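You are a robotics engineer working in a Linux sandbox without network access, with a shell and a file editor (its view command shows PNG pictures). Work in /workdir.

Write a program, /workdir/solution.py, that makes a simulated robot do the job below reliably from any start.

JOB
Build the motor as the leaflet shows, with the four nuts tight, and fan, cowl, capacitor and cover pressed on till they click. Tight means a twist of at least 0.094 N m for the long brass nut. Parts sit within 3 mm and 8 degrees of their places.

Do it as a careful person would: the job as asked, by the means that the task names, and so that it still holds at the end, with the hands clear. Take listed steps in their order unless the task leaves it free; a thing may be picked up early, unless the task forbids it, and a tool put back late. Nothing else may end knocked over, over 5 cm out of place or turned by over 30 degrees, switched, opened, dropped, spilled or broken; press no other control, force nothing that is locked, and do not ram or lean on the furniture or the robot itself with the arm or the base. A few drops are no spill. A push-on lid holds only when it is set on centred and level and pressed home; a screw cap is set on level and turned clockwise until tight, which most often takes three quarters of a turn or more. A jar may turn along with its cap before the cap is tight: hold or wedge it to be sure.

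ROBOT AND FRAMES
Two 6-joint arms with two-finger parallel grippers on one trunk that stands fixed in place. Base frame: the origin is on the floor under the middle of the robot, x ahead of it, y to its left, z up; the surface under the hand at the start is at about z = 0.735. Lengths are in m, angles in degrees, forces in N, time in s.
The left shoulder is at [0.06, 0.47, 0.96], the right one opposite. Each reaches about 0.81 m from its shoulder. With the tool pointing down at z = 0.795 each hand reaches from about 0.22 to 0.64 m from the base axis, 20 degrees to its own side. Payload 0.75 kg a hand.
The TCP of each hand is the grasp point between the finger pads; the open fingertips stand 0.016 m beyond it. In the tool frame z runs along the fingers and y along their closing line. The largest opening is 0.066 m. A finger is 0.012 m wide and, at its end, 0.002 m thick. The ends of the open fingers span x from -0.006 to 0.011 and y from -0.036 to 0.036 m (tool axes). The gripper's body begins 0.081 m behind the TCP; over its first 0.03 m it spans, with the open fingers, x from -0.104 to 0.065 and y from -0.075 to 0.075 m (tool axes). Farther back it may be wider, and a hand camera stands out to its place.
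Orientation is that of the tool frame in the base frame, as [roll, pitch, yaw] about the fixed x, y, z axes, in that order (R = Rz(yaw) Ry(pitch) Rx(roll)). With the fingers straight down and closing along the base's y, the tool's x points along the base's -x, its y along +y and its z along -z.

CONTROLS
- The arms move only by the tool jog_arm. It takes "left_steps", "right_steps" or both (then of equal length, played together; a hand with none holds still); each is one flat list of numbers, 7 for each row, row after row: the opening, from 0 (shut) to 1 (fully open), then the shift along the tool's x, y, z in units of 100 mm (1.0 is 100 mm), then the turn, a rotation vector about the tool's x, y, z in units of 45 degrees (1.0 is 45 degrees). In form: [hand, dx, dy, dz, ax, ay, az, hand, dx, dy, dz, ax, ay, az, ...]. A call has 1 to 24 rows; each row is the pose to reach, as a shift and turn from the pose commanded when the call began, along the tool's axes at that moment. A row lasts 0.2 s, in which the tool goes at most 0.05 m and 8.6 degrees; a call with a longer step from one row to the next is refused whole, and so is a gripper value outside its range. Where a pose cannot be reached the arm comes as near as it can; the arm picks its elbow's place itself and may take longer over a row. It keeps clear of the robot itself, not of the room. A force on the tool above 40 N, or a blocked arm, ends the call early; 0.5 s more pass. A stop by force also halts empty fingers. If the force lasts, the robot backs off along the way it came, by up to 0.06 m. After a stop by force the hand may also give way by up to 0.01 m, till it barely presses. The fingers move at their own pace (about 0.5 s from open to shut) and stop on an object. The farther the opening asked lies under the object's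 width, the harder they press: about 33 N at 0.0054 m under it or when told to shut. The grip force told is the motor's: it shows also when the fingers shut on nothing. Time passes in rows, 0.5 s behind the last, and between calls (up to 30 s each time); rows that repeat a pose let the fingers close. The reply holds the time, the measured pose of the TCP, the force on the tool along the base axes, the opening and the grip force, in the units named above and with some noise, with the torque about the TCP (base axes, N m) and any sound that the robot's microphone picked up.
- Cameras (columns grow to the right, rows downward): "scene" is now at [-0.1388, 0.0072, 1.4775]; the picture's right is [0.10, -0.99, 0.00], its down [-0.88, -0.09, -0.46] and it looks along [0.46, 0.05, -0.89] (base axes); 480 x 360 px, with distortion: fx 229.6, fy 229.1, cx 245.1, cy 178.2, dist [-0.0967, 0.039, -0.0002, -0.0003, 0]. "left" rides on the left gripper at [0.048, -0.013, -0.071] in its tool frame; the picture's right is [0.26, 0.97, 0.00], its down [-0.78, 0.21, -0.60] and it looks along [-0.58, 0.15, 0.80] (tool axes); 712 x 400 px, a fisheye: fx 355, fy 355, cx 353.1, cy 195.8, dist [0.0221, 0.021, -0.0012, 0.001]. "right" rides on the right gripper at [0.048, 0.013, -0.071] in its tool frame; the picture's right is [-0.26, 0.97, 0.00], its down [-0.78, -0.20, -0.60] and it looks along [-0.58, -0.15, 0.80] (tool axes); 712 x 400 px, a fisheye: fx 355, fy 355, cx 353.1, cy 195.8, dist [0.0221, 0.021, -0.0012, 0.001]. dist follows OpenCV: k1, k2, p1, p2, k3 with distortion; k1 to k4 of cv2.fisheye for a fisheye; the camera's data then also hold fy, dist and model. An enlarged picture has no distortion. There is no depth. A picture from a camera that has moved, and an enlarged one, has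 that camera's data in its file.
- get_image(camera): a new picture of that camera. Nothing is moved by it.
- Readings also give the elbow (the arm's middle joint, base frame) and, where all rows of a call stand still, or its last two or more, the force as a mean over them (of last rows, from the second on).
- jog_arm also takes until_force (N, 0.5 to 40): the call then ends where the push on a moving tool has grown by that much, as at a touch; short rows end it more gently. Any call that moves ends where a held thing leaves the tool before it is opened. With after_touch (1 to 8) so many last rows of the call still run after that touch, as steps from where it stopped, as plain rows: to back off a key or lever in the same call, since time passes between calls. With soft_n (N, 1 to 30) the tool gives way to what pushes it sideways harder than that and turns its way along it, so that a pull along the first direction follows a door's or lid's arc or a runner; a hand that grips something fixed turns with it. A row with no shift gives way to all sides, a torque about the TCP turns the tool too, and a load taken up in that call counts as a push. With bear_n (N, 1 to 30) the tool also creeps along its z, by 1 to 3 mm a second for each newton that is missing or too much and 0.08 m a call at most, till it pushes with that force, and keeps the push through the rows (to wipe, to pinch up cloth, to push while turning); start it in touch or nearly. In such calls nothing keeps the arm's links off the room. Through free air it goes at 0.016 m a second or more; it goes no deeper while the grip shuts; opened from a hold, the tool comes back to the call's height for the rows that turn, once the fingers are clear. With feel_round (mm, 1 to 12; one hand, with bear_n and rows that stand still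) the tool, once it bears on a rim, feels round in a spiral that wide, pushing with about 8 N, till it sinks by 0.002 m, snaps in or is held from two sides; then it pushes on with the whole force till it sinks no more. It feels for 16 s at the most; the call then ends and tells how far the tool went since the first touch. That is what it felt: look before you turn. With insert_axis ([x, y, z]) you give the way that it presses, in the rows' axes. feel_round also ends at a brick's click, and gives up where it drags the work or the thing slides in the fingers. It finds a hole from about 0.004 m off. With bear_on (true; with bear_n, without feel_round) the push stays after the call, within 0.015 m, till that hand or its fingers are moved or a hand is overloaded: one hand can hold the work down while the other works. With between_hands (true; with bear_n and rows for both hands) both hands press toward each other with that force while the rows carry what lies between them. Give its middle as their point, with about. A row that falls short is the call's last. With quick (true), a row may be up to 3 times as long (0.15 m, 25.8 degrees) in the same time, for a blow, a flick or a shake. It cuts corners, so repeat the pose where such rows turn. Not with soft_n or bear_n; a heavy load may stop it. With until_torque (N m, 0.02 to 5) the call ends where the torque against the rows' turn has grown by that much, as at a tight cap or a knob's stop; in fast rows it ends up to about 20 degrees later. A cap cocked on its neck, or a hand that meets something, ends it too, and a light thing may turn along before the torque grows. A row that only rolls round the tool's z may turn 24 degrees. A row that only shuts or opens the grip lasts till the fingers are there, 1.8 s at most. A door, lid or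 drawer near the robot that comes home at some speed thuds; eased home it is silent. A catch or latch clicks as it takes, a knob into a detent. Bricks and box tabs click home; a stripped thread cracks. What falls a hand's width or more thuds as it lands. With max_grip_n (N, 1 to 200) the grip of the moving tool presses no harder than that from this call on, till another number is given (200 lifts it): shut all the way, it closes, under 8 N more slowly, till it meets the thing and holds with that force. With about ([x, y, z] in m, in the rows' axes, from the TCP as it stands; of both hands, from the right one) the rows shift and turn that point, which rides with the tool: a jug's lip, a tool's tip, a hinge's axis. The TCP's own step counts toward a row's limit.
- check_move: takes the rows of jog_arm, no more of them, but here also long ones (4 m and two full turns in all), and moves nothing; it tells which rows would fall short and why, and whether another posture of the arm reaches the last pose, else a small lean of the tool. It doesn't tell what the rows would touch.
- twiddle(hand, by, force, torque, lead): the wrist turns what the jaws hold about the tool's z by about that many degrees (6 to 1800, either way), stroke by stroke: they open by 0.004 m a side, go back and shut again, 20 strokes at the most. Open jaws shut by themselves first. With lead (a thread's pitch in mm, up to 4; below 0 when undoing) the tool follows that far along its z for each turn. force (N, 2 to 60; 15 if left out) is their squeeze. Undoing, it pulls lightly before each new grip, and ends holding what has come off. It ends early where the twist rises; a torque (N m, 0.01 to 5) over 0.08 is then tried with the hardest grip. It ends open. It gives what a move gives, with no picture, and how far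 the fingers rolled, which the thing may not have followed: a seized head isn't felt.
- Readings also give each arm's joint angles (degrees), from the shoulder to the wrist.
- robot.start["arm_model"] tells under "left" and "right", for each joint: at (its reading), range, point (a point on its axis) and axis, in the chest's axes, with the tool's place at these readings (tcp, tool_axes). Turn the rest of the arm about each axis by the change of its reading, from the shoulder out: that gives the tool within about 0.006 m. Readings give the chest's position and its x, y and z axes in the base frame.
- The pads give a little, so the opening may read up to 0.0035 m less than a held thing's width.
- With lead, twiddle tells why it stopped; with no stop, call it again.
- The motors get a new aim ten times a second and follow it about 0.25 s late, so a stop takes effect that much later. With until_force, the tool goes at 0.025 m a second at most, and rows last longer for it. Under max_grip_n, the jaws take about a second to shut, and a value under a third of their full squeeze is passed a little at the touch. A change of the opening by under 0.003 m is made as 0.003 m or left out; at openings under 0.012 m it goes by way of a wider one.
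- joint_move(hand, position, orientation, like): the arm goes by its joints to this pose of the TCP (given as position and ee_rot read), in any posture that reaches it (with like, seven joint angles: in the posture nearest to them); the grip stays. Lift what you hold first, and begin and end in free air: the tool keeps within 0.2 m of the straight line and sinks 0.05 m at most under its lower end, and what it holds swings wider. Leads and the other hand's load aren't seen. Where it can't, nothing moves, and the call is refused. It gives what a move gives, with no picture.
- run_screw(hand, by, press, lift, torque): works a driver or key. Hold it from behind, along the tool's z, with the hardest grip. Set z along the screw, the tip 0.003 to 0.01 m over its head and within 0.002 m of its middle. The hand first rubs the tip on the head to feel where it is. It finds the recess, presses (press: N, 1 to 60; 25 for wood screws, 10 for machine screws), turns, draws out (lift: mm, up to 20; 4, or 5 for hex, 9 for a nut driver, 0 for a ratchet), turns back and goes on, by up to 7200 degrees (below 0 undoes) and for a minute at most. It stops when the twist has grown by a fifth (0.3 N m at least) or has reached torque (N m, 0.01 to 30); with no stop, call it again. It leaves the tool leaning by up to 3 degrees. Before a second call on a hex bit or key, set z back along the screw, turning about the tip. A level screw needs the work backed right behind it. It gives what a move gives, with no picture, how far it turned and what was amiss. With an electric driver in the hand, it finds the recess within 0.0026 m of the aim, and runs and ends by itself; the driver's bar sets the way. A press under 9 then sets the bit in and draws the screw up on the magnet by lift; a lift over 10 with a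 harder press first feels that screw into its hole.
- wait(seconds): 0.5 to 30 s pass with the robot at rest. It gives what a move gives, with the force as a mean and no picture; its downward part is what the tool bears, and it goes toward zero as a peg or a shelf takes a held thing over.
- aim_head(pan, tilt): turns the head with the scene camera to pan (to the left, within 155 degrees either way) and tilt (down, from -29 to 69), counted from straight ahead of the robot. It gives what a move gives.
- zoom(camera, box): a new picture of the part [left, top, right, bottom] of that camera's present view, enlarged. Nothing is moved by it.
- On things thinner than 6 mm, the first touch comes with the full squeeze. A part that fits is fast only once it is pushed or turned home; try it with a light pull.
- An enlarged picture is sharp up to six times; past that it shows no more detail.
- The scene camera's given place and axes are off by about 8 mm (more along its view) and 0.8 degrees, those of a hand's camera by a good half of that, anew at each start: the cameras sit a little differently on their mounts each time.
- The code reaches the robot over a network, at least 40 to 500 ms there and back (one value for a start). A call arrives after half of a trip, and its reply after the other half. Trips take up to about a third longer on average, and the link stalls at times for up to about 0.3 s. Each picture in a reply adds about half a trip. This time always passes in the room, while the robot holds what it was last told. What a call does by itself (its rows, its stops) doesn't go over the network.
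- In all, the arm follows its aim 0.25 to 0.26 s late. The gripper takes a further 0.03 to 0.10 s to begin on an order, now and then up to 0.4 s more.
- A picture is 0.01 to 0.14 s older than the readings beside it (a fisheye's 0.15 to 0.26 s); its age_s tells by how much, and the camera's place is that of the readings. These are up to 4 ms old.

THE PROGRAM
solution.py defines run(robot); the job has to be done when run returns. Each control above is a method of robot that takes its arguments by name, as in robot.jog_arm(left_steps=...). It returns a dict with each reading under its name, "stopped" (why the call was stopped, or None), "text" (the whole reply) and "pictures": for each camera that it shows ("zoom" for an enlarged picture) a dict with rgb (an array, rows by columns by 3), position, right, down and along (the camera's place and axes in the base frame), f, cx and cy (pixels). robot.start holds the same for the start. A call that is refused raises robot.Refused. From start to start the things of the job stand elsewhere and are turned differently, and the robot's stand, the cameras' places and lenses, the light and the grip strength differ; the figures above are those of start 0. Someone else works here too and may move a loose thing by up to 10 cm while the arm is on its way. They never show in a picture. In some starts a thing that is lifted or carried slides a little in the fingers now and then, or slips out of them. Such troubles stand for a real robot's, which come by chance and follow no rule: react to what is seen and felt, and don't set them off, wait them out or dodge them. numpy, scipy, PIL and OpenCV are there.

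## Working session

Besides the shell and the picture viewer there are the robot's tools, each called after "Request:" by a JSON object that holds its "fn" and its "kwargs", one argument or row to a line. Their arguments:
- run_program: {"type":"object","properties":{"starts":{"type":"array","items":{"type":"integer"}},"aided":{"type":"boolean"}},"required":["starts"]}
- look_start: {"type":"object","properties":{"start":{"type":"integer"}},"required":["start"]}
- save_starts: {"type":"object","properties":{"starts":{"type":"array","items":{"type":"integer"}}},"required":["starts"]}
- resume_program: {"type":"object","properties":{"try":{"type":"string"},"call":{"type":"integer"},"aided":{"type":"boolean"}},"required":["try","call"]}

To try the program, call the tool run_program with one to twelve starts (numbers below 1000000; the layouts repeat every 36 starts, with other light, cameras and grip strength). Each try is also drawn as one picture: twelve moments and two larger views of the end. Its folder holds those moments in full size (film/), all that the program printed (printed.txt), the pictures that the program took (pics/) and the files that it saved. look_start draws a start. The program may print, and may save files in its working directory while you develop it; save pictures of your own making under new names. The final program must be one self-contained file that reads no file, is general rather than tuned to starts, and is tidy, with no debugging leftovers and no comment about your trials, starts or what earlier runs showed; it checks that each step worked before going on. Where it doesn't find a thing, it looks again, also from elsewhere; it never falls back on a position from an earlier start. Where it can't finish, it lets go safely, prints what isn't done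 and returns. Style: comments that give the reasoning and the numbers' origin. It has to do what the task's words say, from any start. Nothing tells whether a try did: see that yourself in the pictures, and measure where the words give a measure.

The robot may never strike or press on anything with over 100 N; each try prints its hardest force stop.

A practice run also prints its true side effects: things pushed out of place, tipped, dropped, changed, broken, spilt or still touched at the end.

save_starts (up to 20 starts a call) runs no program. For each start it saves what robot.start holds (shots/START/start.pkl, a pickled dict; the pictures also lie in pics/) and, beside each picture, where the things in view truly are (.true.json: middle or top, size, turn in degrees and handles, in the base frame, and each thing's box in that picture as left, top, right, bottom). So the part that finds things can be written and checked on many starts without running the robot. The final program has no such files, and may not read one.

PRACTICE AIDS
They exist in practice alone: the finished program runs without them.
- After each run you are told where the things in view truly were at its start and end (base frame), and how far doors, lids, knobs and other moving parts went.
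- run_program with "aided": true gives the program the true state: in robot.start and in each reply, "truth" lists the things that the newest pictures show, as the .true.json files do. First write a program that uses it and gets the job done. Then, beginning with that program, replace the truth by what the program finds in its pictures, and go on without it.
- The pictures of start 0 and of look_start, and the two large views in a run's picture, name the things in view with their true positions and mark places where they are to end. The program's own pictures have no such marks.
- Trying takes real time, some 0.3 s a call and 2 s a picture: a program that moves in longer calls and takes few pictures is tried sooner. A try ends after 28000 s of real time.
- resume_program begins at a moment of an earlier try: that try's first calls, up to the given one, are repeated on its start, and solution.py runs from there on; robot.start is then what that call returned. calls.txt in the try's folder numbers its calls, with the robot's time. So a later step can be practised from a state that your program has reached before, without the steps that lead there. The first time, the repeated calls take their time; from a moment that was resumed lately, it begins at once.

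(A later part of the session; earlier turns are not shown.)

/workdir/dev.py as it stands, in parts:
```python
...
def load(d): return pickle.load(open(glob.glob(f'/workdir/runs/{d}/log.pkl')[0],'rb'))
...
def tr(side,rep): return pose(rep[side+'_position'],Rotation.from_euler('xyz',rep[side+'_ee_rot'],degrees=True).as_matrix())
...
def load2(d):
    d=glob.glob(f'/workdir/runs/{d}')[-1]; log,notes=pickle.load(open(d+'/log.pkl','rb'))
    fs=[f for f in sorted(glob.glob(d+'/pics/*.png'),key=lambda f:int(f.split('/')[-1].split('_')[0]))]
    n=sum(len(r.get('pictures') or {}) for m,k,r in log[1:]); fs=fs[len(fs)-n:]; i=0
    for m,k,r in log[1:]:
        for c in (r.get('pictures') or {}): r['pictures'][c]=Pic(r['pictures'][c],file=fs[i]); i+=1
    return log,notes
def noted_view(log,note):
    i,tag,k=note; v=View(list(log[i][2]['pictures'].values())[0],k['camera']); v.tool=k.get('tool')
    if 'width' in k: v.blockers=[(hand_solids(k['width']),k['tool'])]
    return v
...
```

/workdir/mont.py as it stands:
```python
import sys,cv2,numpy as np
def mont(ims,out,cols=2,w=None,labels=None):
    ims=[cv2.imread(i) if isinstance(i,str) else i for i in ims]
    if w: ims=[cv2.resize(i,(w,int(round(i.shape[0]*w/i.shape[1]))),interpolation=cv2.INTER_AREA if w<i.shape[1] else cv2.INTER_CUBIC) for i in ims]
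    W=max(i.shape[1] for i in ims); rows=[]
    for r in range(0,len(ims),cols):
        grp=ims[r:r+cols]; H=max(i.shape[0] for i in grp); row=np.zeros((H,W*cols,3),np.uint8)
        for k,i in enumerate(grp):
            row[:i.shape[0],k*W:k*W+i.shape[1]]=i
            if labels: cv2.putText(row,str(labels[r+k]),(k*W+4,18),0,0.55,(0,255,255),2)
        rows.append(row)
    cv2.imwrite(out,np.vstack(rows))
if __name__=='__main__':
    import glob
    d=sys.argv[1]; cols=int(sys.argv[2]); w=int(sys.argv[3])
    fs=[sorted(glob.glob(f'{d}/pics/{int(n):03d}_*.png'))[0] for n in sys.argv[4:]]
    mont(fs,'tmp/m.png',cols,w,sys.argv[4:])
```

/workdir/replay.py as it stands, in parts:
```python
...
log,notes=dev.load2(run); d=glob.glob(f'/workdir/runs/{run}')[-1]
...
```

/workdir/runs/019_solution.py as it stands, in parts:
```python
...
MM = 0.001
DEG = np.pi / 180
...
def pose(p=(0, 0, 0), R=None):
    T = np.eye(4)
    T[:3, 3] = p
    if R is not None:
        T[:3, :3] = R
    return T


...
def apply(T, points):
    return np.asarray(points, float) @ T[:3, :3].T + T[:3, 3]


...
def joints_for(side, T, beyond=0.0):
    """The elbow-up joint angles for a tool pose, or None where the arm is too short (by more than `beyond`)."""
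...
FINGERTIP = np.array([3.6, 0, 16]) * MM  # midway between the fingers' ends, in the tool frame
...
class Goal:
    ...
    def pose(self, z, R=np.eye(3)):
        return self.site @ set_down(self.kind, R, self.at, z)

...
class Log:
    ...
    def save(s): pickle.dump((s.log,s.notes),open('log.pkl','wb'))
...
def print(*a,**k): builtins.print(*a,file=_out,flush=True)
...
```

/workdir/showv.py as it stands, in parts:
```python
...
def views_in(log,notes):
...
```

```bash
cd /workdir && for s in 36 37 38 39 41 43 9 11; do echo "--- $s"; awk '/===== washers/,/===== nuts/' runs/019_start$s/out.txt | grep -v "align\|^  File\|^    [a-rt-z~^]\|track\|search\|locate\|plan t\|survey" | sed -E 's/measure ([0-9.]+) .* at (\[[^]]*\]) tilt/m \1 \2/; s/ +/ /g; s/grip \[([^]]*)\].*width/G [\1] w/; s/short ([-0-9.]+) \[[^,]*,[^,]*, ([-0-9.]+)\]/s\1 F\2/; s/carry washer/\nC/; s/^ //' | cut -c1-70 | tr '\n' '|' | sed 's/||/\n/g' | cut -c1-620 | head -9; done
```

```text
--- 36
===== washers t=609 call 326|G [-0.45 0.71 1.31] w 14.5 force 9.6|m 0.86 [-130.85 -199.35 37.82] 0.1
C right lean 35 head 60 cost 0.0|m 0.80 [ 26.99 28.03 157.79] 0.2|m 0.82 [ 28.87 27.76 134.65] 0.7|m 0.80 [ 27.83 27.59 133.23] 0.1|sink [ 27.31 28.12 129.84] s0.5 F1.2|m 0.87 [ 27.44 28.08 129.71] 0.3|m 0.87 [ 27.93 28.25 119.77] 1.6|G [-1.71 -0.35 0.95] w 14.2 force 9.7|m 1.00 [-130.39 -148.17 37.28] 0.8
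C right lean 10 head 53 cost 0.0|m 0.69 [-27.94 -26.85 160.69] 1.0|m 0.81 [-28.74 -27.61 135.76] 1.4|m 0.76 [-27.46 -27.79 135.38] 0.4|sink [-26.91 -27.35 130.77] s1.4 F3.9|sink [-26.98 -26.93 128.16] s-0.6 F2.7|m 0.67 [-30.75 -30.37 123.48] 1.4|m 0.45 [-28.66 -29.09 120.07] 2.2|touch t=758 washer right lean 15 head 60 cost 3.4|sink [-28.04 -28. 120.5 ] s-0.4 F1.5|sink [-27.81 -27.78 119.6 ] s1.6 F4.3|sink [-27.46 -27.22 119.48] s3.5 F4.8|sink [-27.46 -27.22 119.08] s5.1 F7.6|m 0.71 [-28.27 -28.06 119.38] 2.0|G [-0.1 1.32 1.1 ] w 14.5 force 9.9|m 0.81 [-129.4 -246.59 38.64] 0.4
C right lean 30 head 97 cost 0.4|m 0.72 [-27.62 29.81 161.05] 0.4|m 0.81 [-28.2 27.88 133.26] 0.6|sink [-27.84 28.04 130.76] s1.5 F2.0|sink [-28.05 28.05 128.66] s-0.1 F1.3|m 0.85 [-27.85 27.93 128.7 ] 0.6|m 0.98 [-28.75 28.14 119.43] 0.5|G [-1.62 0.77 1.75] w 14.5 force 9.7|m 0.89 [-131.05 -293.17 38.68] 0.1
C right lean 20 head 75 cost 0.4|m 0.80 [ 28.51 -27.29 160.67] 0.4|m 0.81 [ 27.97 -28.09 134.57] 0.4|sink [ 28.39 -27.76 130.26] s1.0 F3.6|m 0.75 [ 28.27 -27.57 128.76] 1.7|m 0.82 [ 28.07 -28.39 119.32] 1.2|===== nuts t=927 call 502|
--- 37
===== washers t=476 call 293|G [-1.48 -1.73 -1.04] w 13.6 force 9.8|m 0.75 [-127.97 -152.82 36.63] 0.5
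C left lean 30 head -53 cost 0.2|m 0.78 [ 28.12 28.79 157.76] 0.7|m 0.80 [ 28.27 28.08 134.49] 0.6|sink [ 27.82 28.01 129.16] s-0.1 F2.0|m 0.81 [ 28.02 28.09 129.06] 0.4|m 0.89 [ 27.16 27.86 119.53] 1.1|G [-0.78 0.28 -0.02] w 14.3 force 9.7|m 0.84 [-127.8 -197.91 37.91] 0.5
C right lean 25 head 45 cost 0.6|m 0.74 [-28.97 -28.1 161.32] 0.2|m 0.80 [-27.74 -27.82 135.89] 1.1|sink [-27.64 -27.85 130.7 ] s0.8 F5.4|sink [-27.65 -27.55 130.5 ] s1.8 F4.0|sink [-28.18 -27.04 127.99] s1.3 F2.7|m 0.40 [-25.75 -22.16 122.89] 1.0|m 0.63 [-27.84 -25.12 127.33] 33.3|m 0.80 [-28.8 -28.18 119.26] 1.5|G [-0.57 1.4 0.24] w 13.6 force 10.0|m 0.82 [-129.23 -244.29 37.6 ] 1.5
C right lean 40 head 37 cost 1.1|m 0.83 [-27.37 28.62 161.93] 0.7|m 0.81 [-27.98 27.75 134.99] 0.1|sink [-28.65 28.02 128.77] s-0.5 F1.7|m 0.64 [-28.46 28.23 128.78] 0.4|m 0.80 [-29.11 28.04 119.18] 1.9|G [-0.22 1.24 0.31] w 13.6 force 10.0|m 0.72 [-129.43 -294.37 37.51] 0.8
C right lean 40 head 67 cost 0.5|m 0.73 [ 28.42 -27.44 160.99] 0.8|m 0.77 [ 27.1 -28.36 133.45] 0.4|m 0.73 [ 28.35 -27.61 134.99] 0.5|sink [ 28.78 -27.88 131.4 ] s2.1 F2.5|sink [ 28.8 -27.65 131.41] s2.1 F3.8|sink [ 28.89 -27.33 131.41] s4.2 F5.2|sink [ 29.52 -26.7 131.23] s6.2 F5.6|m 0.81 [ 29.48 -26.9 131.44] 0.5|m 0.76 [ 28.24 -28.18 158.57] 0.8|m 0.81 [ 27.63 -28.14 133.08] 0.3|sink [ 27.67 -27.8 130.4 ] s1.1 F1.5|m 0.62 [ 27.07 -26.94 130.13] 1.4|m 0.83 [ 27.59 -27.78 119.26] 1.3|===== nuts t=742 call 456|
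--- 38
===== washers t=968 call 508|G [-2.16 0.7 -0.41] w 13.3 force 9.8|m 0.72 [-128.55 -148.89 36.2 ] 1.7
C left lean 35 head -53 cost 0.5|m 0.78 [ 27.39 28.17 158.27] 1.5|m 0.75 [ 28.19 28.21 134.6 ] 1.1|sink [ 29.82 28.28 131.68] s2.4 F3.0|sink [ 30.15 27.28 131.64] s4.7 F3.8|sink [ 30.74 27.01 130.73] s6.0 F5.6|m 0.85 [ 30.19 26.68 131.02] 4.4|! jog_arm {'heard': 'thud'}|m 0.22 [ 28.36 28.41 123.68] 0.9|touch t=1028 washer left lean 20 head -45 cost 3.6|sink [ 27.79 28.27 129.1 ] s0.2 F1.6|sink [ 27.7 28.58 123.3 ] s0.2 F1.4|sink [ 27.42 28.79 117.61] s-0.4 F1.6|m 0.61 [ 27.11 28.39 119.45] 4.2|G [0.39 0.25 0.62] w 14.2 force 9.4|m 0.80 [-129.64 -199.28 37.33] 0.7
C right lean 30 head 52 cost 0.0|m 0.66 [-26.28 -27.55 161.05] 0.7|m 0.80 [-27.72 -27.34 135.23] 1.1|m 0.75 [-28.17 -27.53 135.37] 1.6|sink [-28.67 -28.63 128.35] s-1.0 F0.9|m 0.77 [-28.7 -28.49 128.11] 1.7|m 0.78 [-28.86 -28.33 119.19] 1.0|G [-0.06 -0.11 0.8 ] w 13.5 force 9.4|m 0.81 [-129.39 -247.2 37.05] 0.2
C right lean 35 head 60 cost 3.9|m 0.68 [-27.28 28.89 161.94] 1.2|m 0.66 [-27.4 27.83 136.69] 0.6|m 0.66 [-28.03 28.13 135.09] 0.7|sink [-27.71 29.65 131.42] s2.1 F3.4|sink [-27.6 29.74 131.41] s2.1 F4.6|sink [-27.33 30.05 131.32] s4.2 F5.3|sink [-27.16 30.33 130.21] s5.1 F5.6|m 0.63 [-27.15 29.98 130.41] 5.9|! jog_arm {'heard': 'thud'}|m 0.36 [-27.7 28.54 119.11] 2.7|touch t=1196 washer left lean 15 head -45 cost 3.4|sink [-28.32 28.01 128.63] s0.2 F1.7|sink [-27.78 27.99 123.72] s1.1 F2.1|sink [-27.67 28.2 118.32] s0.3 F0.9|m 0.29 [-28.3 28.32 119.74] 1.6|touch t=1237 washer left lean 15 head -45 cost 3.4|sink 
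===== nuts t=1671 call 870|
--- 39
===== washers t=624 call 348|G [-1.82 -0.91 -0.51] w 13.8 force 11.0|m 0.88 [-130.28 -149.61 36.15] 0.6
C left lean 5 head -52 cost 0.0|m 0.88 [ 29.42 30.37 159.5 ] 0.3|m 0.87 [ 27.6 27.24 134.19] 0.7|m 0.88 [ 28.16 27.33 134.41] 0.0|sink [ 27.96 27.6 128.5 ] s-0.8 F0.8|m 0.89 [ 27.67 28.06 128.62] 2.6|m 0.80 [ 27.38 28.52 119.08] 1.5|G [-0.37 0.89 1.53] w 14.3 force 10.7|m 0.86 [-129.93 -198.96 36.93] 0.4
C right lean 30 head 60 cost 0.0|m 0.76 [-26.71 -26.18 161.11] 0.7|m 0.81 [-28.6 -27.84 134.11] 0.4|m 0.83 [-28.33 -28.26 135.85] 0.2|sink [-27.94 -28.03 129.76] s-0.1 F1.7|m 0.82 [-28.1 -27.91 129.83] 1.3|m 0.83 [-28.15 -27.21 119.11] 2.7|G [-1.23 -0.78 -0.31] w 13.3 force 10.9|m 0.82 [-127.38 -248.01 37.35] 0.1
C left lean 30 head -60 cost 0.4|m 0.73 [-28.77 30.98 160.78] 0.6|m 0.75 [-28.84 28.06 133.55] 1.3|m 0.79 [-27.48 28. 133.14] 0.5|sink [-27.09 27.94 130.85] s1.6 F4.7|sink [-27.27 27.58 130.05] s2.8 F5.4|m 0.74 [-27.13 27.85 130.48] 3.2|m 0.85 [-27.78 28.16 119.27] 1.2|G [-0.8 0.32 1.26] w 13.3 force 11.9|m 0.85 [-130.7 -294.45 37.22] 2.3
C right lean 40 head 75 cost 0.6|m 0.77 [ 29.65 -26.15 160.73] 0.7|m 0.79 [ 28.09 -27.9 136.58] 0.5|sink [ 27.61 -27.18 130.48] s-0.1 F1.4|sink [ 27.88 -27.48 127.88] s-0.6 F1.4|m 0.79 [ 27.95 -27.53 128.33] 1.4|m 0.79 [ 28.35 -27.48 119.28] 1.2|===== nuts t=891 call 506|
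--- 41
===== washers t=2022 call 773|G [-1.52 0.97 -0.12] w 14.0 force 9.7|m 0.77 [-129.03 -148.94 38.48] 0.1
C right lean 40 head 37 cost 0.0|m 0.73 [ 28.43 26.47 157.58] 0.3|m 0.77 [ 28.03 27.54 135.68] 0.3|sink [ 27.24 27.87 128.85] s-0.8 F0.4|m 0.82 [ 27.74 28.26 129.06] 0.3|m 0.76 [ 27.96 28.33 119.43] 2.2|G [-2.24 -0.57 -0.29] w 14.0 force 9.7|m 0.97 [-127.19 -199.89 38.2 ] 1.9
C right lean 20 head 37 cost 0.0|m 0.69 [-29.37 -27.91 160.02] 0.5|m 0.78 [-27.83 -28.45 134.37] 0.8|sink [-28.43 -28.87 129.27] s-0.0 F0.9|m 0.70 [-28.4 -28.86 129.08] 1.0|m 0.96 [-28.59 -28.74 119.18] 1.3|G [-0.54 -1.23 0.12] w 14.0 force 10.3|m 0.83 [-128.5 -292.65 37.8 ] 1.2
C right lean 25 head 30 cost 1.1|m 0.71 [-29.49 28.85 160.29] 1.2|m 0.75 [-28.01 28.11 134.15] 0.4|sink [-27.87 27.25 128.73] s-0.6 F0.6|m 0.89 [-27.7 27.39 128.32] 1.2|m 0.90 [-27.51 27.74 119.13] 1.3|t=2280 something is in the left hand's way|t=2426 the washer is not where it was|t=2552 no washer is to be had|t=2694 the washer is not where it was|FAILED washers Trouble('the washer is not where it was')|Traceback (most recent call last):|~~~~~~~~~^^^^^^^^^^^^^^^^^^^^^^^^^^^^^^^^^^^^^^^^|~~~~~~~~^^^^^^^^^^^^^^|self.insert(self.fetch(goal, afresh=attempt % 3 == 2))|~~~~~~~~~~^^^^^^^^^^^^^^^^^^^^^^^^^^^^^^^|self.in
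===== nuts t=2700 call 1012|
--- 43
===== washers t=1769 call 725|G [-0.7 -0.16 -0.19] w 13.3 force 11.8|m 0.81 [-130.5 -148.52 40.01] 1.3
C right lean 40 head 38 cost 0.0|m 0.76 [ 29.24 30.99 159.32] 1.2|m 0.78 [ 27.75 27.31 133.47] 0.6|m 0.65 [ 27.12 27.51 135.48] 0.8|m 0.85 [ 29.32 28.11 134.37] 1.1|m 0.75 [ 27.93 28.55 134.12] 1.8|sink [ 27.36 29.63 129.19] s-0.1 F1.7|m 0.85 [ 27.17 28.37 128.57] 1.7|m 0.45 [ 28.23 28.9 125.93] 2.8|touch t=1877 washer right lean 40 head 45 cost 5.0|sink [ 27.85 28.28 128.7 ] s-0.3 F1.3|sink [ 28. 28.41 122.9 ] s0.2 F1.5|sink [ 28.01 28.33 117.7 ] s-0.3 F3.2|m 0.35 [ 27.45 27.48 123.93] 2.3|touch t=1905 washer right lean 40 head 45 cost 5.0|sink [ 27.62 28.42 129.29] s0.9 F1.1|sink [ 27.96 28.26 123.39] s0.1 F2.2
C right lean 40 head 44 cost 0.0|m 0.69 [ 29.41 26.98 158.94] 0.3|m 0.89 [ 29.36 29.16 133.71] 0.5|m 0.88 [ 27.8 27.88 134.61] 0.2|sink [ 27.97 29.26 132.77] s3.5 F2.6|sink [ 28.77 30. 132.13] s6.3 F4.5|sink [ 29.09 30.42 131.25] s8.2 F5.2|m 0.90 [ 29.85 30.13 131.52] 1.4|m 0.77 [ 27.25 27.15 156.5 ] 0.7|m 0.64 [ 26.98 27.89 134.37] 0.6|m 0.88 [ 29.47 28.83 133.74] 0.7|m 0.77 [ 28.21 28.14 135.3 ] 0.3|sink [ 28.9 29.83 132.99] s3.7 F2.8|sink [ 29.6 30.17 132.05] s6.4 F4.7|m 0.92 [ 29.85 30.11 132.29] 1.2|! jog_arm {'heard': 'thud'}|m 0.63 [ 27.66 26.67 157.84] 0.3|m 0.85 [ 29.87 29.19 135.11] 0.3|m 0.86 [ 28.71 2
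C right lean 40 head 44 cost 0.0|m 0.80 [ 26.92 29.38 161.85] 0.8|m 0.86 [ 27.57 27.91 132.18] 0.4|sink [ 28.95 27.61 130.9 ] s1.6 F2.4|sink [ 29.21 28.02 130.63] s3.3 F3.4|sink [ 28.93 28.13 130.35] s5.0 F3.4|m 0.82 [ 28.47 28.71 130.58] 0.1|m 0.79 [ 27.8 28.49 119.35] 1.7|G [-0.4 0.02 -0.43] w 13.4 force 12.7|m 0.76 [-125.86 -188.37 32.96] 36.2
C right lean 20 head 37 cost 0.0|m 0.59 [-28.29 -27.16 159.31] 0.4|m 0.60 [-28.3 -27.15 159.31] 0.6|m 0.68 [-27.23 -27.67 135.08] 1.5|m 0.64 [-27.18 -27.24 134.13] 0.9|m 0.65 [-27.79 -28.36 135.92] 0.2|sink [-27.5 -28.45 130.02] s0.1 F1.3|m 0.82 [-28.01 -28.49 129.67] 4.1|m 0.76 [-28.09 -28.24 119.36] 1.4|G [2.73 1.17 1.92] w 0.0 force 2.5|t=3223 the fingers missed the washer|t=3436 no washer is to be had|time cap|spri 255, stat 692, roto 1016, shie 1769|calls 1424 real 4937 cpu 991|
--- 9
===== washers t=1223 call 546|G [-0.36 -0.04 0.25] w 13.4 force 10.4|m 0.75 [-126.47 -151.7 39.88] 3.9
C right lean 35 head 37 cost 0.0|m 0.72 [ 28.46 29.15 157.78] 0.4|m 0.72 [ 29.14 27.41 134.6 ] 0.6|m 0.69 [ 27.8 27.1 135.12] 2.0|m 0.63 [ 27.27 29.09 134.47] 2.0|m 0.79 [ 28.58 28.68 134.76] 0.6|sink [ 29.71 28.96 131.58] s2.2 F3.5|sink [ 30.03 29.27 131.49] s4.3 F4.1|sink [ 30.33 29.59 131.52] s6.5 F4.0|sink [ 30.46 29.99 130.52] s7.6 F5.4|m 0.58 [ 30.55 29.37 130.32] 2.2|m 0.65 [ 30.69 29.28 130.21] 3.6|! jog_arm {'heard': 'thud'}|m 0.42 [ 27.26 26.69 119.29] 3.4|touch t=1325 washer right lean 40 head 44 cost 5.0|sink [ 28.98 27.86 129.28] s0.9 F2.0|sink [ 28.78 27.81 122.47] s-0.8 F1.7|sink [ 29.14 27.75 118.
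C right lean 35 head 37 cost 1.0|m 0.79 [ 28.67 29.77 161.64] 0.2|m 0.80 [ 27.84 28.17 133.22] 0.1|sink [ 27.34 28.85 131.07] s1.8 F1.5|sink [ 27.91 28.87 130.76] s3.5 F3.1|sink [ 28.05 28.42 126.16] s0.9 F1.1|m 0.68 [ 28. 29.02 126.42] 1.6|m 0.88 [ 28.25 27.76 119.16] 1.9|G [-1.75 0.77 -0.22] w 14.2 force 9.9|m 0.93 [-124.07 -247. 38.33] 0.9
C right lean 15 head 37 cost 0.0|m 0.81 [-29.65 -24.81 161.12] 0.4|m 0.76 [-28.14 -27.65 137.25] 0.5|sink [-27.56 -27.78 130.53] s-0.7 F1.7|sink [-27.38 -27.69 129.03] s0.5 F0.2|m 0.86 [-27.33 -27.81 128.84] 0.3|m 0.92 [-27.99 -28.33 119.4 ] 1.6|G [-1.16 -0.76 1.14] w 13.5 force 9.8|m 0.83 [-128.14 -293.08 38.46] 0.2
C right lean 30 head 15 cost 0.6|m 0.78 [-27.47 30.37 160.02] 0.9|m 0.74 [-27.99 27.99 134.33] 0.9|sink [-28.26 27.25 128.14] s-1.2 F1.8|m 0.69 [-28.09 27.48 128.46] 1.1|m 0.83 [-28.39 27.79 119.41] 1.1|t=1940 the bearing is not where it was|t=2060 no washer is to be seen|G [ 4.24 1.29 -1.75] w 18.7 force 8.9|! jog_arm {'stopped in row 3 (left hand)': 'the held thing left the to|t=2184 the washer has slipped out of the fingers|t=2273 no washer is to be had|FAILED washers Trouble('no washer is to be had')|Traceback (most recent call last):|~~~~~~~~~^^^^^^^^^^^^^^^^^^^^^^^^^^^^^^^^^^^^^^^^|~~~~~~~~^^^^^^^^^^^^^^|se
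===== nuts t=2285 call 1006|
--- 11
===== washers t=1984 call 851|G [-0.76 -0.44 0.5 ] w 13.5 force 9.9|m 0.82 [-126.35 -149.99 36.25] 1.1
C left lean 25 head -75 cost 0.5|m 0.82 [ 29.44 27.76 157.61] 0.5|m 0.81 [ 28.24 28.33 135.73] 0.2|sink [ 28.45 27.03 131.62] s1.9 F3.2|sink [ 28.72 26.98 130.62] s1.3 F5.7|sink [ 28.85 26.78 129.22] s1.9 F7.5|m 0.58 [ 28.93 27.68 129.67] 4.7|m 0.76 [ 28.76 27.53 130.29] 11.3|m 0.41 [ 28.02 27.31 119.65] 2.5|touch t=2070 washer left lean 10 head -38 cost 3.3|sink [ 28.74 27.09 130.11] s0.6 F2.3|sink [ 30.73 25.02 128.45] s4.3 F5.9|m 0.45 [ 28.07 28.61 121.31] 0.4|touch t=2099 washer left lean 10 head -38 cost 3.3|sink [ 29.28 27.66 130.1 ] s1.7 F0.5|sink [ 29.08 27.62 123.9 ] s-0.2 F3.2|sink [ 29.6 27.3 121.98] s
===== nuts t=2688 call 1148|
```

```bash
cd /workdir && cat > tmp/a2.py <<'E'
from dev import *
R=[]
for d in sorted(glob.glob('runs/01[89]_start*')):
    try: log,notes=load(d.split('/')[1])
    except Exception: continue
    for i,tag,k in notes:
        if tag!='close_in' or k['axes'][2][2]<0.99: continue
        side=k['side']; j=i+1
        while j<len(log) and log[j][0]=='zoom': j+=1
        if j>=len(log) or log[j][0]!='jog_arm': continue
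        rows=np.array(log[j][1].get(side+'_steps',[])).reshape(-1,7)
        if len(rows)!=3: continue
        A,B=tr(side,log[i][2]),tr(side,log[j][2]); p=FINGERTIP
        dv=(apply(B,p)-apply(A,p))/MM
        if dv[2]>-3.5 or dv[2]<-8: continue
        ax=k['axes']; qa,qb=joints_for(side,A),joints_for(side,B)
        R.append([*(ax@dv),*(ax@k['slant'])[:2],j-i-1,log[j][2]['time_s']-log[i][2]['time_s'],*((qb-qa)/DEG),*(ax@k['miss']/MM)])
R=np.array(R); np.save('tmp/drift.npy',R); print(len(R)); print('rms',np.sqrt((R[:,:2]**2).mean(0)))
for sa in (1,-1):
    m=R[:,3]*sa>0; print('aside slant',sa,m.sum(),R[m,0].mean(),R[m,0].std(),'waist',R[m,7].mean(),R[m,7].std())
for sc in (0,1,-1):
    m=np.abs(R[:,4]-0.11*sc)<.03; print('across slant',sc,m.sum(),R[m,1].mean(),R[m,1].std(),R[m,2].mean())
for z in (0,1,2):
    m=R[:,5]==z; print('zooms',z,m.sum(),np.sqrt((R[m,:2]**2).mean(0)),R[m,6].mean())
print('corr with miss',np.corrcoef(R[:,0],R[:,13])[0,1],np.corrcoef(R[:,1],R[:,14])[0,1])
print(np.percentile(np.hypot(R[:,0],R[:,1]),[50,75,90,95,99]))
E
python3 - < tmp/a2.py
```

```text
371
rms [0.52 0.59]
aside slant 1 201 -0.12804980667670748 0.4897154914777591 waist -0.01518230224699518 0.03695199796797099
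aside slant -1 170 0.3664454746617996 0.38381108930146396 waist 0.010485283767321368 0.03507524299873823
across slant 0 190 0.13880891828697692 0.5540031197825942 -5.3247493807162
across slant 1 111 -0.07223366032521068 0.5434710151286071 -5.033758783684742
across slant -1 70 0.34162037348969326 0.5922214141851012 -5.330862776369412
zooms 0 111 [0.54 0.63] 1.305405405405398
zooms 1 0 [nan nan] nan
zooms 2 260 [0.51 0.57] 2.57576923076922
corr with miss -0.24455458542367642 -0.23801974984301746
[0.66 0.92 1.18 1.3  1.68]
numpy/_core/_methods.py:136: RuntimeWarning: invalid value encountered in divide
  ret = um.true_divide(
numpy/_core/_methods.py:144: RuntimeWarning: invalid value encountered in scalar divide
  ret = ret.dtype.type(ret / rcount)
```

```bash
cd /workdir && cat > brief.sh <<'E'
#!/bin/bash
# brief.sh RUN from to : compact log of a step
awk "/===== $2/,/===== $3/" /workdir/runs/$1/out.txt | grep -v "align\|^  File\|track\|search\|survey\|^ *~\|^    self\.\|^    raise\|^    return\|^    for \|^    if " | sed -E 's/measure ([0-9.]+) .* at (\[[^]]*\]) tilt/m \1 \2/; s/ +/ /g; s/grip \[([^]]*)\].*width/G [\1] w/; s/short ([-0-9.]+) \[([^,]*),([^,]*), ([-0-9.]+)\]/s\1 F\2\3 \4/; s/np.float64//g; s/^ //; s/locate (\[[^]]*\]) (\[[^]]*\]).* at/L \1 \2 at/; s/([0-9]\.[0-9])[0-9]+([] ])/\1\2/g' | cut -c1-${4:-90} | tr '\n' '|' | sed -E 's/\|(carry|plan|touch|t=)/\n\1/g'
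E
chmod +x brief.sh; ./brief.sh 019_start40 nuts slinger | cut -c1-900 | head -14
```

```text
===== nuts t=1487 call 798
plan t=1487 nut left lean 40 head -37 cost 2.8|L [(0.93)] [-0.1 -0.3 -0.0] at [-159.9 96.7 -0.1] tilt 0.4
plan t=1500 nut left lean 40 head -37 cost 2.7|G [ 0.5 -0.4 -1.0] w 12.1 force 29.8|m 0.9 [-157.9 99.1 26.8] 0.9
carry nut left lean 40 head -37 cost 0.0|m 0.8 [ 26.9 27.5 157.9] 0.4|m 0.8 [ 27.4 29.2 135.5] 0.8|m 0.8 [ 28.5 28.0 133.0] 0.3|sink [ 29.7 26.7 130.9] s3.9 F-1.6 1.8 6.0|m 0.7 [ 28.0 26.1 156.5] 2.3|m 0.8 [ 26.9 27.9 135.5] 0.0|sink [ 27.8 27.9 128.8] s-0.7 F0.6 0.3 0.2|sink [ 27.1 27.6 127.3] s0.5 F-0.9 1.4 3.8|m 0.9 [ 27.4 28.0 127.4] 0.5
touch t=1558 nut left lean 45 head -8 cost 3.3|m 0.7 [ 27.5 28.0 127.2] 0.0|stroke z 127.3 [13.9 13.9] [ 0.0 -1.3 -0.1] [-3.0, 1.9, 0.1] [-0.01, -0.08, 0.0]|stroke z 127.1 [13.9 13.9] [ 0.1 -1.2 0.8] [-4.1, 2.4, 0.2] [0.01, -0.08, 0.0]|stroke z 126.9 [13.5 12.2] [ 0.6 -2.4 0.7] [-5.6, 2.0, 1.4] [0.0, -0.07, 0.0]|stroke z 126.8 [12.1 12.2] [ 0.5 -0.9 1.0] [-7.5, 5.0, 1.6] [0.06, -0.03, 0.0]|stroke z 126.6 [12.1 12.2] [ 0.2 -0.1 0.9] [-8.5, 5.5, 1.5] [0.02, -0.09, 0.0]|stroke z 126.4 [12.1 12.1] [0.5 0.4 0.4 ] [-6.8, 3.5, 0.5] [0.02, -0.1, 0.0]|stroke z 126.3 [12.1 12.1] [ 0.6 0.9 -0.0] [-5.8, 3.7, 1.3] [0.07, -0.05, 0.0]|stroke z 126.1 [12.1 12.1] [ 0.5 0.8 -0.5 ] [-7.2, 5.6, -0.2] [0.1, -0.01, 0.0]|stroke z 125.9 [12.1 12.1] [ 0.6 1.0 -0.1] [-4.3, 3.4, 0.2] [0.05, -0.12, 0.0]|stroke z 125.8 [12.1 12.1] [ 0.9 1.5 -0.4] [-5.7, 3.7, 1.1] [0.05, -0.04, 0.0]|stroke z 125.6 [12.1 12.1] [1.0 1.
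plan t=1739 nut right lean 30 head 45 cost 1.5|L [(0.83)] [-2.3 -0.9 -0.2] at [ 24.3 -215.3 -0.4] tilt 0.9
plan t=1747 nut right lean 30 head 45 cost 1.5|G [-0.4 -1.1 -0.0] w 12.1 force 30.2|m 0.9 [ 25.9 -213.5 27.1] 0.5
carry nut right lean 30 head 45 cost 0.0|m 0.7 [-27.3 -27.9 161.2] 0.5|m 0.8 [-29.1 -28.3 135.2] 0.2|m 0.7 [-27.5 -28.1 134.6] 0.4|sink [-26.1 -27.7 131.3] s2.7 F-0.4 -0.5 1.6|sink [-24.9 -26.3 131.4] s7.1 F-0.7 -0.1 6.2|m 0.8 [-28.8 -28.4 157.7] 0.4|m 0.6 [-27.7 -27.8 133.4] 0.2|sink [-25.6 -26.2 131.2] s3.8 F1.0 2.0 6.6|m 0.7 [-27.9 -25.9 159.5] 1.7|m 0.7 [-27.4 -28.8 134.4] 1.3|sink [-26.6 -28.6 131.1] s2.8 F0.8 0.1 3.0|sink [-25.5 -27.8 131.2] s6.9 F1.1 0.6 6.5|m 0.6 [-29.3 -28.5 155.8] 0.8|m 0.7 [-28.1 -27.2 134.3] 0.7|sink [-27.5 -26.4 131.5] s3.3 F-0.8 -0.1 4.1|sink [-26.1 -25.1 131.3] s7.5 F1.9 0.5 8.0|m 0.8 [-29.2 -27.5 157.7] 0.2|m 0.7 [-28.4 -27.4 135.1] 0.2|sink [-28.4 -27.8 131.3 ] s2.1 F-1.1 -0.7 2.5|sink [-26.5 -26.0 131.1] s4.0 F0.1 -0.2 6.1|m 0.8 [-29.5 -27.8 156.8 ] 0.7|m 0.7 [-27.7 -29.2 133.8] 0.3|sink [-26.4 -29. 131.4 ] s3.6 F-0.1 -1.6 3.6|sink [-25.7 -28.3 131.3 ] 
t=1893 the nut does not go in|m 0.9 [-28.8 -27.6 157.8] 0.6
carry nut right lean 30 head 47 cost 0.0|m 0.6 [-29.4 -28.5 158.9] 0.2|m 0.7 [-27.6 -28.0 134.1] 0.4|sink [-27.1 -28.2 131.2] s3.1 F1.3 -0.1 3.0|sink [-26.3 -27.4 131.1] s7.1 F-3.0 -3.4 5.6|m 0.7 [-28.8 -27.0 157.6] 0.3|m 0.8 [-28.4 -28.2 134.8] 0.4|sink [-26.8 -27.4 131.1] s2.3 F1.2 0.3 3.5|sink [-25.6 -26.3 130.9] s3.9 F-0.4 0.2 7.1|m 0.6 [-30.1 -27.9 156.8] 0.1|m 0.7 [-27.1 -28.2 134.7] 0.5|sink [-27.3 -28.3 131.4] s2.6 F-3.3 -1.9 3.5|sink [-24.8 -26.6 131.2] s6.8 F0.2 0.5 5.2|m 0.8 [-29.5 -27.1 157.5] 1.3|m 0.6 [-29.6 -27.6 135.7] 0.9|sink [-28.9 -27.3 131.2] s1.6 F0.7 -0.2 3.2|sink [-27.7 -26.2 131.2 ] s4.1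 F-0.6 1.4 5.3|sink [-26.9 -25.3 131.1 ] s8.0 F0.0 0.7 8.1|m 0.7 [-29.1 -27.0 157.4] 0.3|m 0.7 [-27.8 -27.6 133.5] 0.3|sink [-26.5 -27.1 131.1] s3.6 F-0.9 -1.4 5.1|sink [-25.9 -26.3 131.1] s7.6 F-1.1 -0.5 4.5|m 0.6 [-29.7 -26.9 157.3] 0.4|m 0.7 [-27.9 -28.7 133.9] 0.4|sink [-26.4 
t=2036 the nut does not go in|m 0.8 [-211.6 -470.8 287.4] 29.5
carry nut right lean 30 head 77 cost 4.8 -> spot [-120. 0.] lying False tilt 0|m 0.8 [-122.1 -0.5 26.5] 1.0|sink [-120.5 -0.0 -0.9] s1.5 F-3.4 -2.4 1.1|sink [-119.8 0.5 -1.0] s1.9 F-3.8 -4.3 3.0|sink [-119.3 1.5 -0.8] s4.2 F-3.2 -3.5 3.3|sink [-118.7 2.1 -0.9 ] s6.1 F-5.1 -4.6 7.1
plan t=2107 nut right lean 30 head 45 cost 1.2|L [(0.89)] [ 2.0 2.4 -0.3] at [-117.9 2.4 -0.3] tilt 0.2
plan t=2110 nut right lean 30 head 45 cost 1.2|G [-1.2 0.6 -0.1] w 12.2 force 30.2|m 0.8 [-120.8 3.2 28.4] 0.8
```

```bash
cd /workdir && python3 showv.py 019_start40 1 1 | tr ' ' '\n' | grep nut | sed -n 18,40p | tr '\n' ' '; python3 - <<'E'
from dev import *
log,notes=load('019_start40')
for i,(m,k,r) in enumerate(log):
    if 1760<r.get('time_s',0)<1790 and m=='jog_arm': print(i,end=' ')
E
```

```text
888:nut 913:nut 914:nut 919:nut 920:nut 927:nut 934:nut 938:nut 939:nut 946:nut 947:nut 954:nut 955:nut 959:nut 960:nut 967:nut 968:nut 971:nut 972:nut 979:nut 980:nut 984:nut 985:nut 935 937 940 941 942 943 944 945 948 949 950 951 952 953 956 957 
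```

```bash
cd /workdir && RAW=1 python3 showv.py 019_start40 4 400 938-968
```

```text
(no output)
```

View /workdir/tmp/m.png

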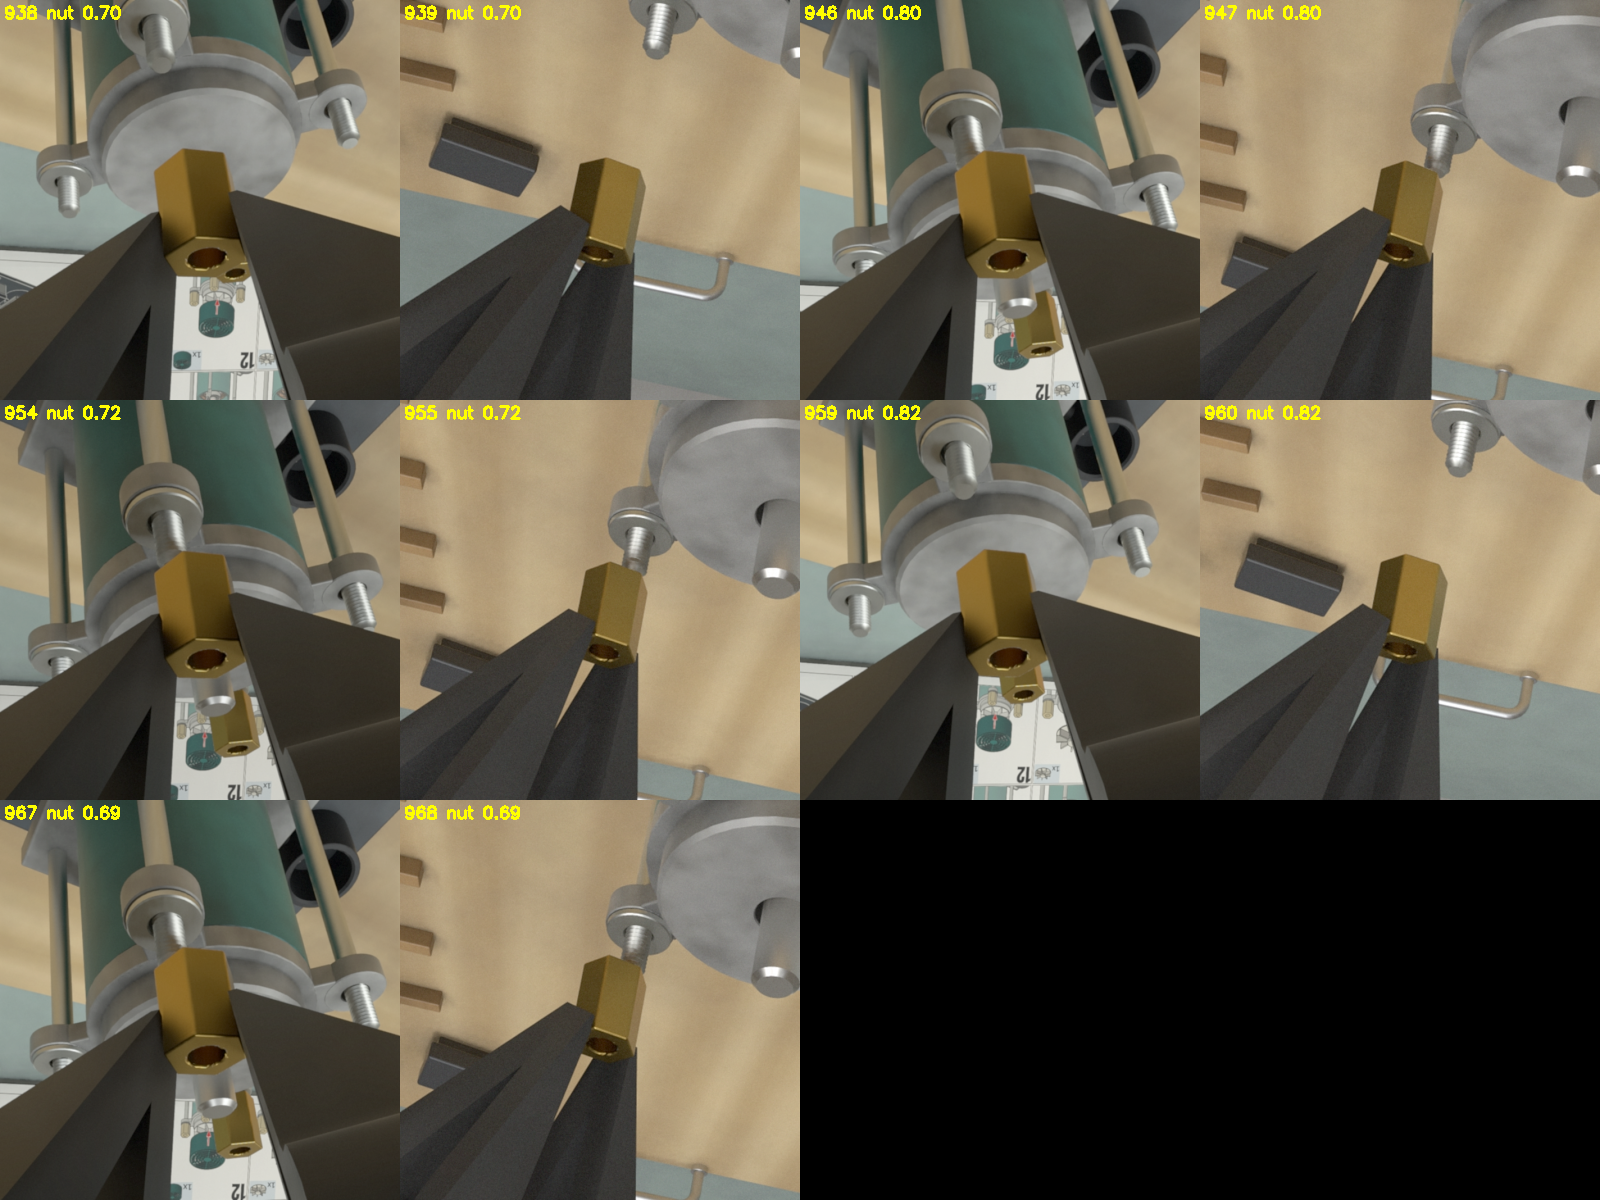

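```bash
cd /workdir && awk '/===== nuts/,/===== slinger/' runs/019_start40/out.txt | grep "align\|track" | sed -n 14,34p | cut -c1-140; python3 - <<'E'
from showv import *
log,notes=load2('019_start40'); out=views_in(log,notes); ims=[];lab=[]
import re
base=[l for l in open('runs/019_start40/out.txt') if 'track' in l]
for i in (946,947,954,955,979,980):
    n,c,T,ag=out[i]; v=noted_view(log,n); v.camera=c
    B=pose([T[0,3]*0,0,0])
    print(i,T[:3,3]/MM)
E
```

```text
   track 0.70 [ 0.26 -0.13 -0.18] [-0.02  0.06  0.28] base [0.39 0.01]
    align 0.92 0.91 [-0.13  0.11  0.17] [-0.07  0.12  0.11]
    align 0.62 0.63 [-0.5  -0.34 -0.39] [-0.26  0.4  -0.9 ]
    align 0.65 0.66 [ 1.1  -0.65  0.32] [ 1.9  -1.69  0.07]
    align 0.29 0.64 [ 0.42  0.45 -0.65] [ 0.9  -2.64 -0.05]
    align 0.14 0.63 [-0.06 -0.4   0.26] [ 4.   -2.81  0.23]
    align 0.22 0.24 [-0.1  -0.35 -0.31] [-0.16 -0.68 -0.94]
    align 0.16 0.63 [-0.13 -0.41  0.32] [ 4.17 -2.96  0.43]
    align 0.19 0.25 [ 0.12 -0.28 -0.22] [ 0.6  -0.67 -0.88]
   track 0.19 [ 0.14  0.34 -0.22] [ 0.05  0.   -1.23] base [0.39 0.01]
    align 0.20 0.19 [-0.34  0.19 -0.08] [-0.56  0.53 -0.49]
    align 0.21 0.17 [-0.01 -0.02  0.08] [-1.52  0.27 -0.03]
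    align 0.19 0.21 [-0.04  0.17 -0.18] [-0.68  0.12  0.3 ]
    align 0.21 0.15 [0.12 0.08 0.01] [-0.68  0.08  0.18]
    align 0.22 0.24 [-0.05  0.01  0.14] [-0.88  0.48  0.02]
    align 0.20 0.15 [ 0.33 -0.   -0.01] [-0.5  -0.23 -0.02]
    align 0.20 0.20 [ 0.36  0.41 -0.23] [-0.1   0.9  -0.49]
    align 0.20 0.26 [ 0.15  0.02 -0.23] [-0.44  0.42 -0.02]
    align 0.22 0.20 [-0.29  0.14  0.28] [-0.54  0.57  0.18]
    align 0.21 0.17 [ 0.16 -0.03 -0.2 ] [-0.5  -0.41  0.27]
    align 0.14 0.19 [-0.2   0.25 -0.01] [ 0.79  0.54 -1.05]
946 [-28.94 -28.16 135.23]
947 [-28.94 -28.16 135.23]
954 [-27.32 -27.97 134.64]
955 [-27.32 -27.97 134.64]
979 [-27.19 -28.72 134.41]
980 [-27.19 -28.72 134.41]
```

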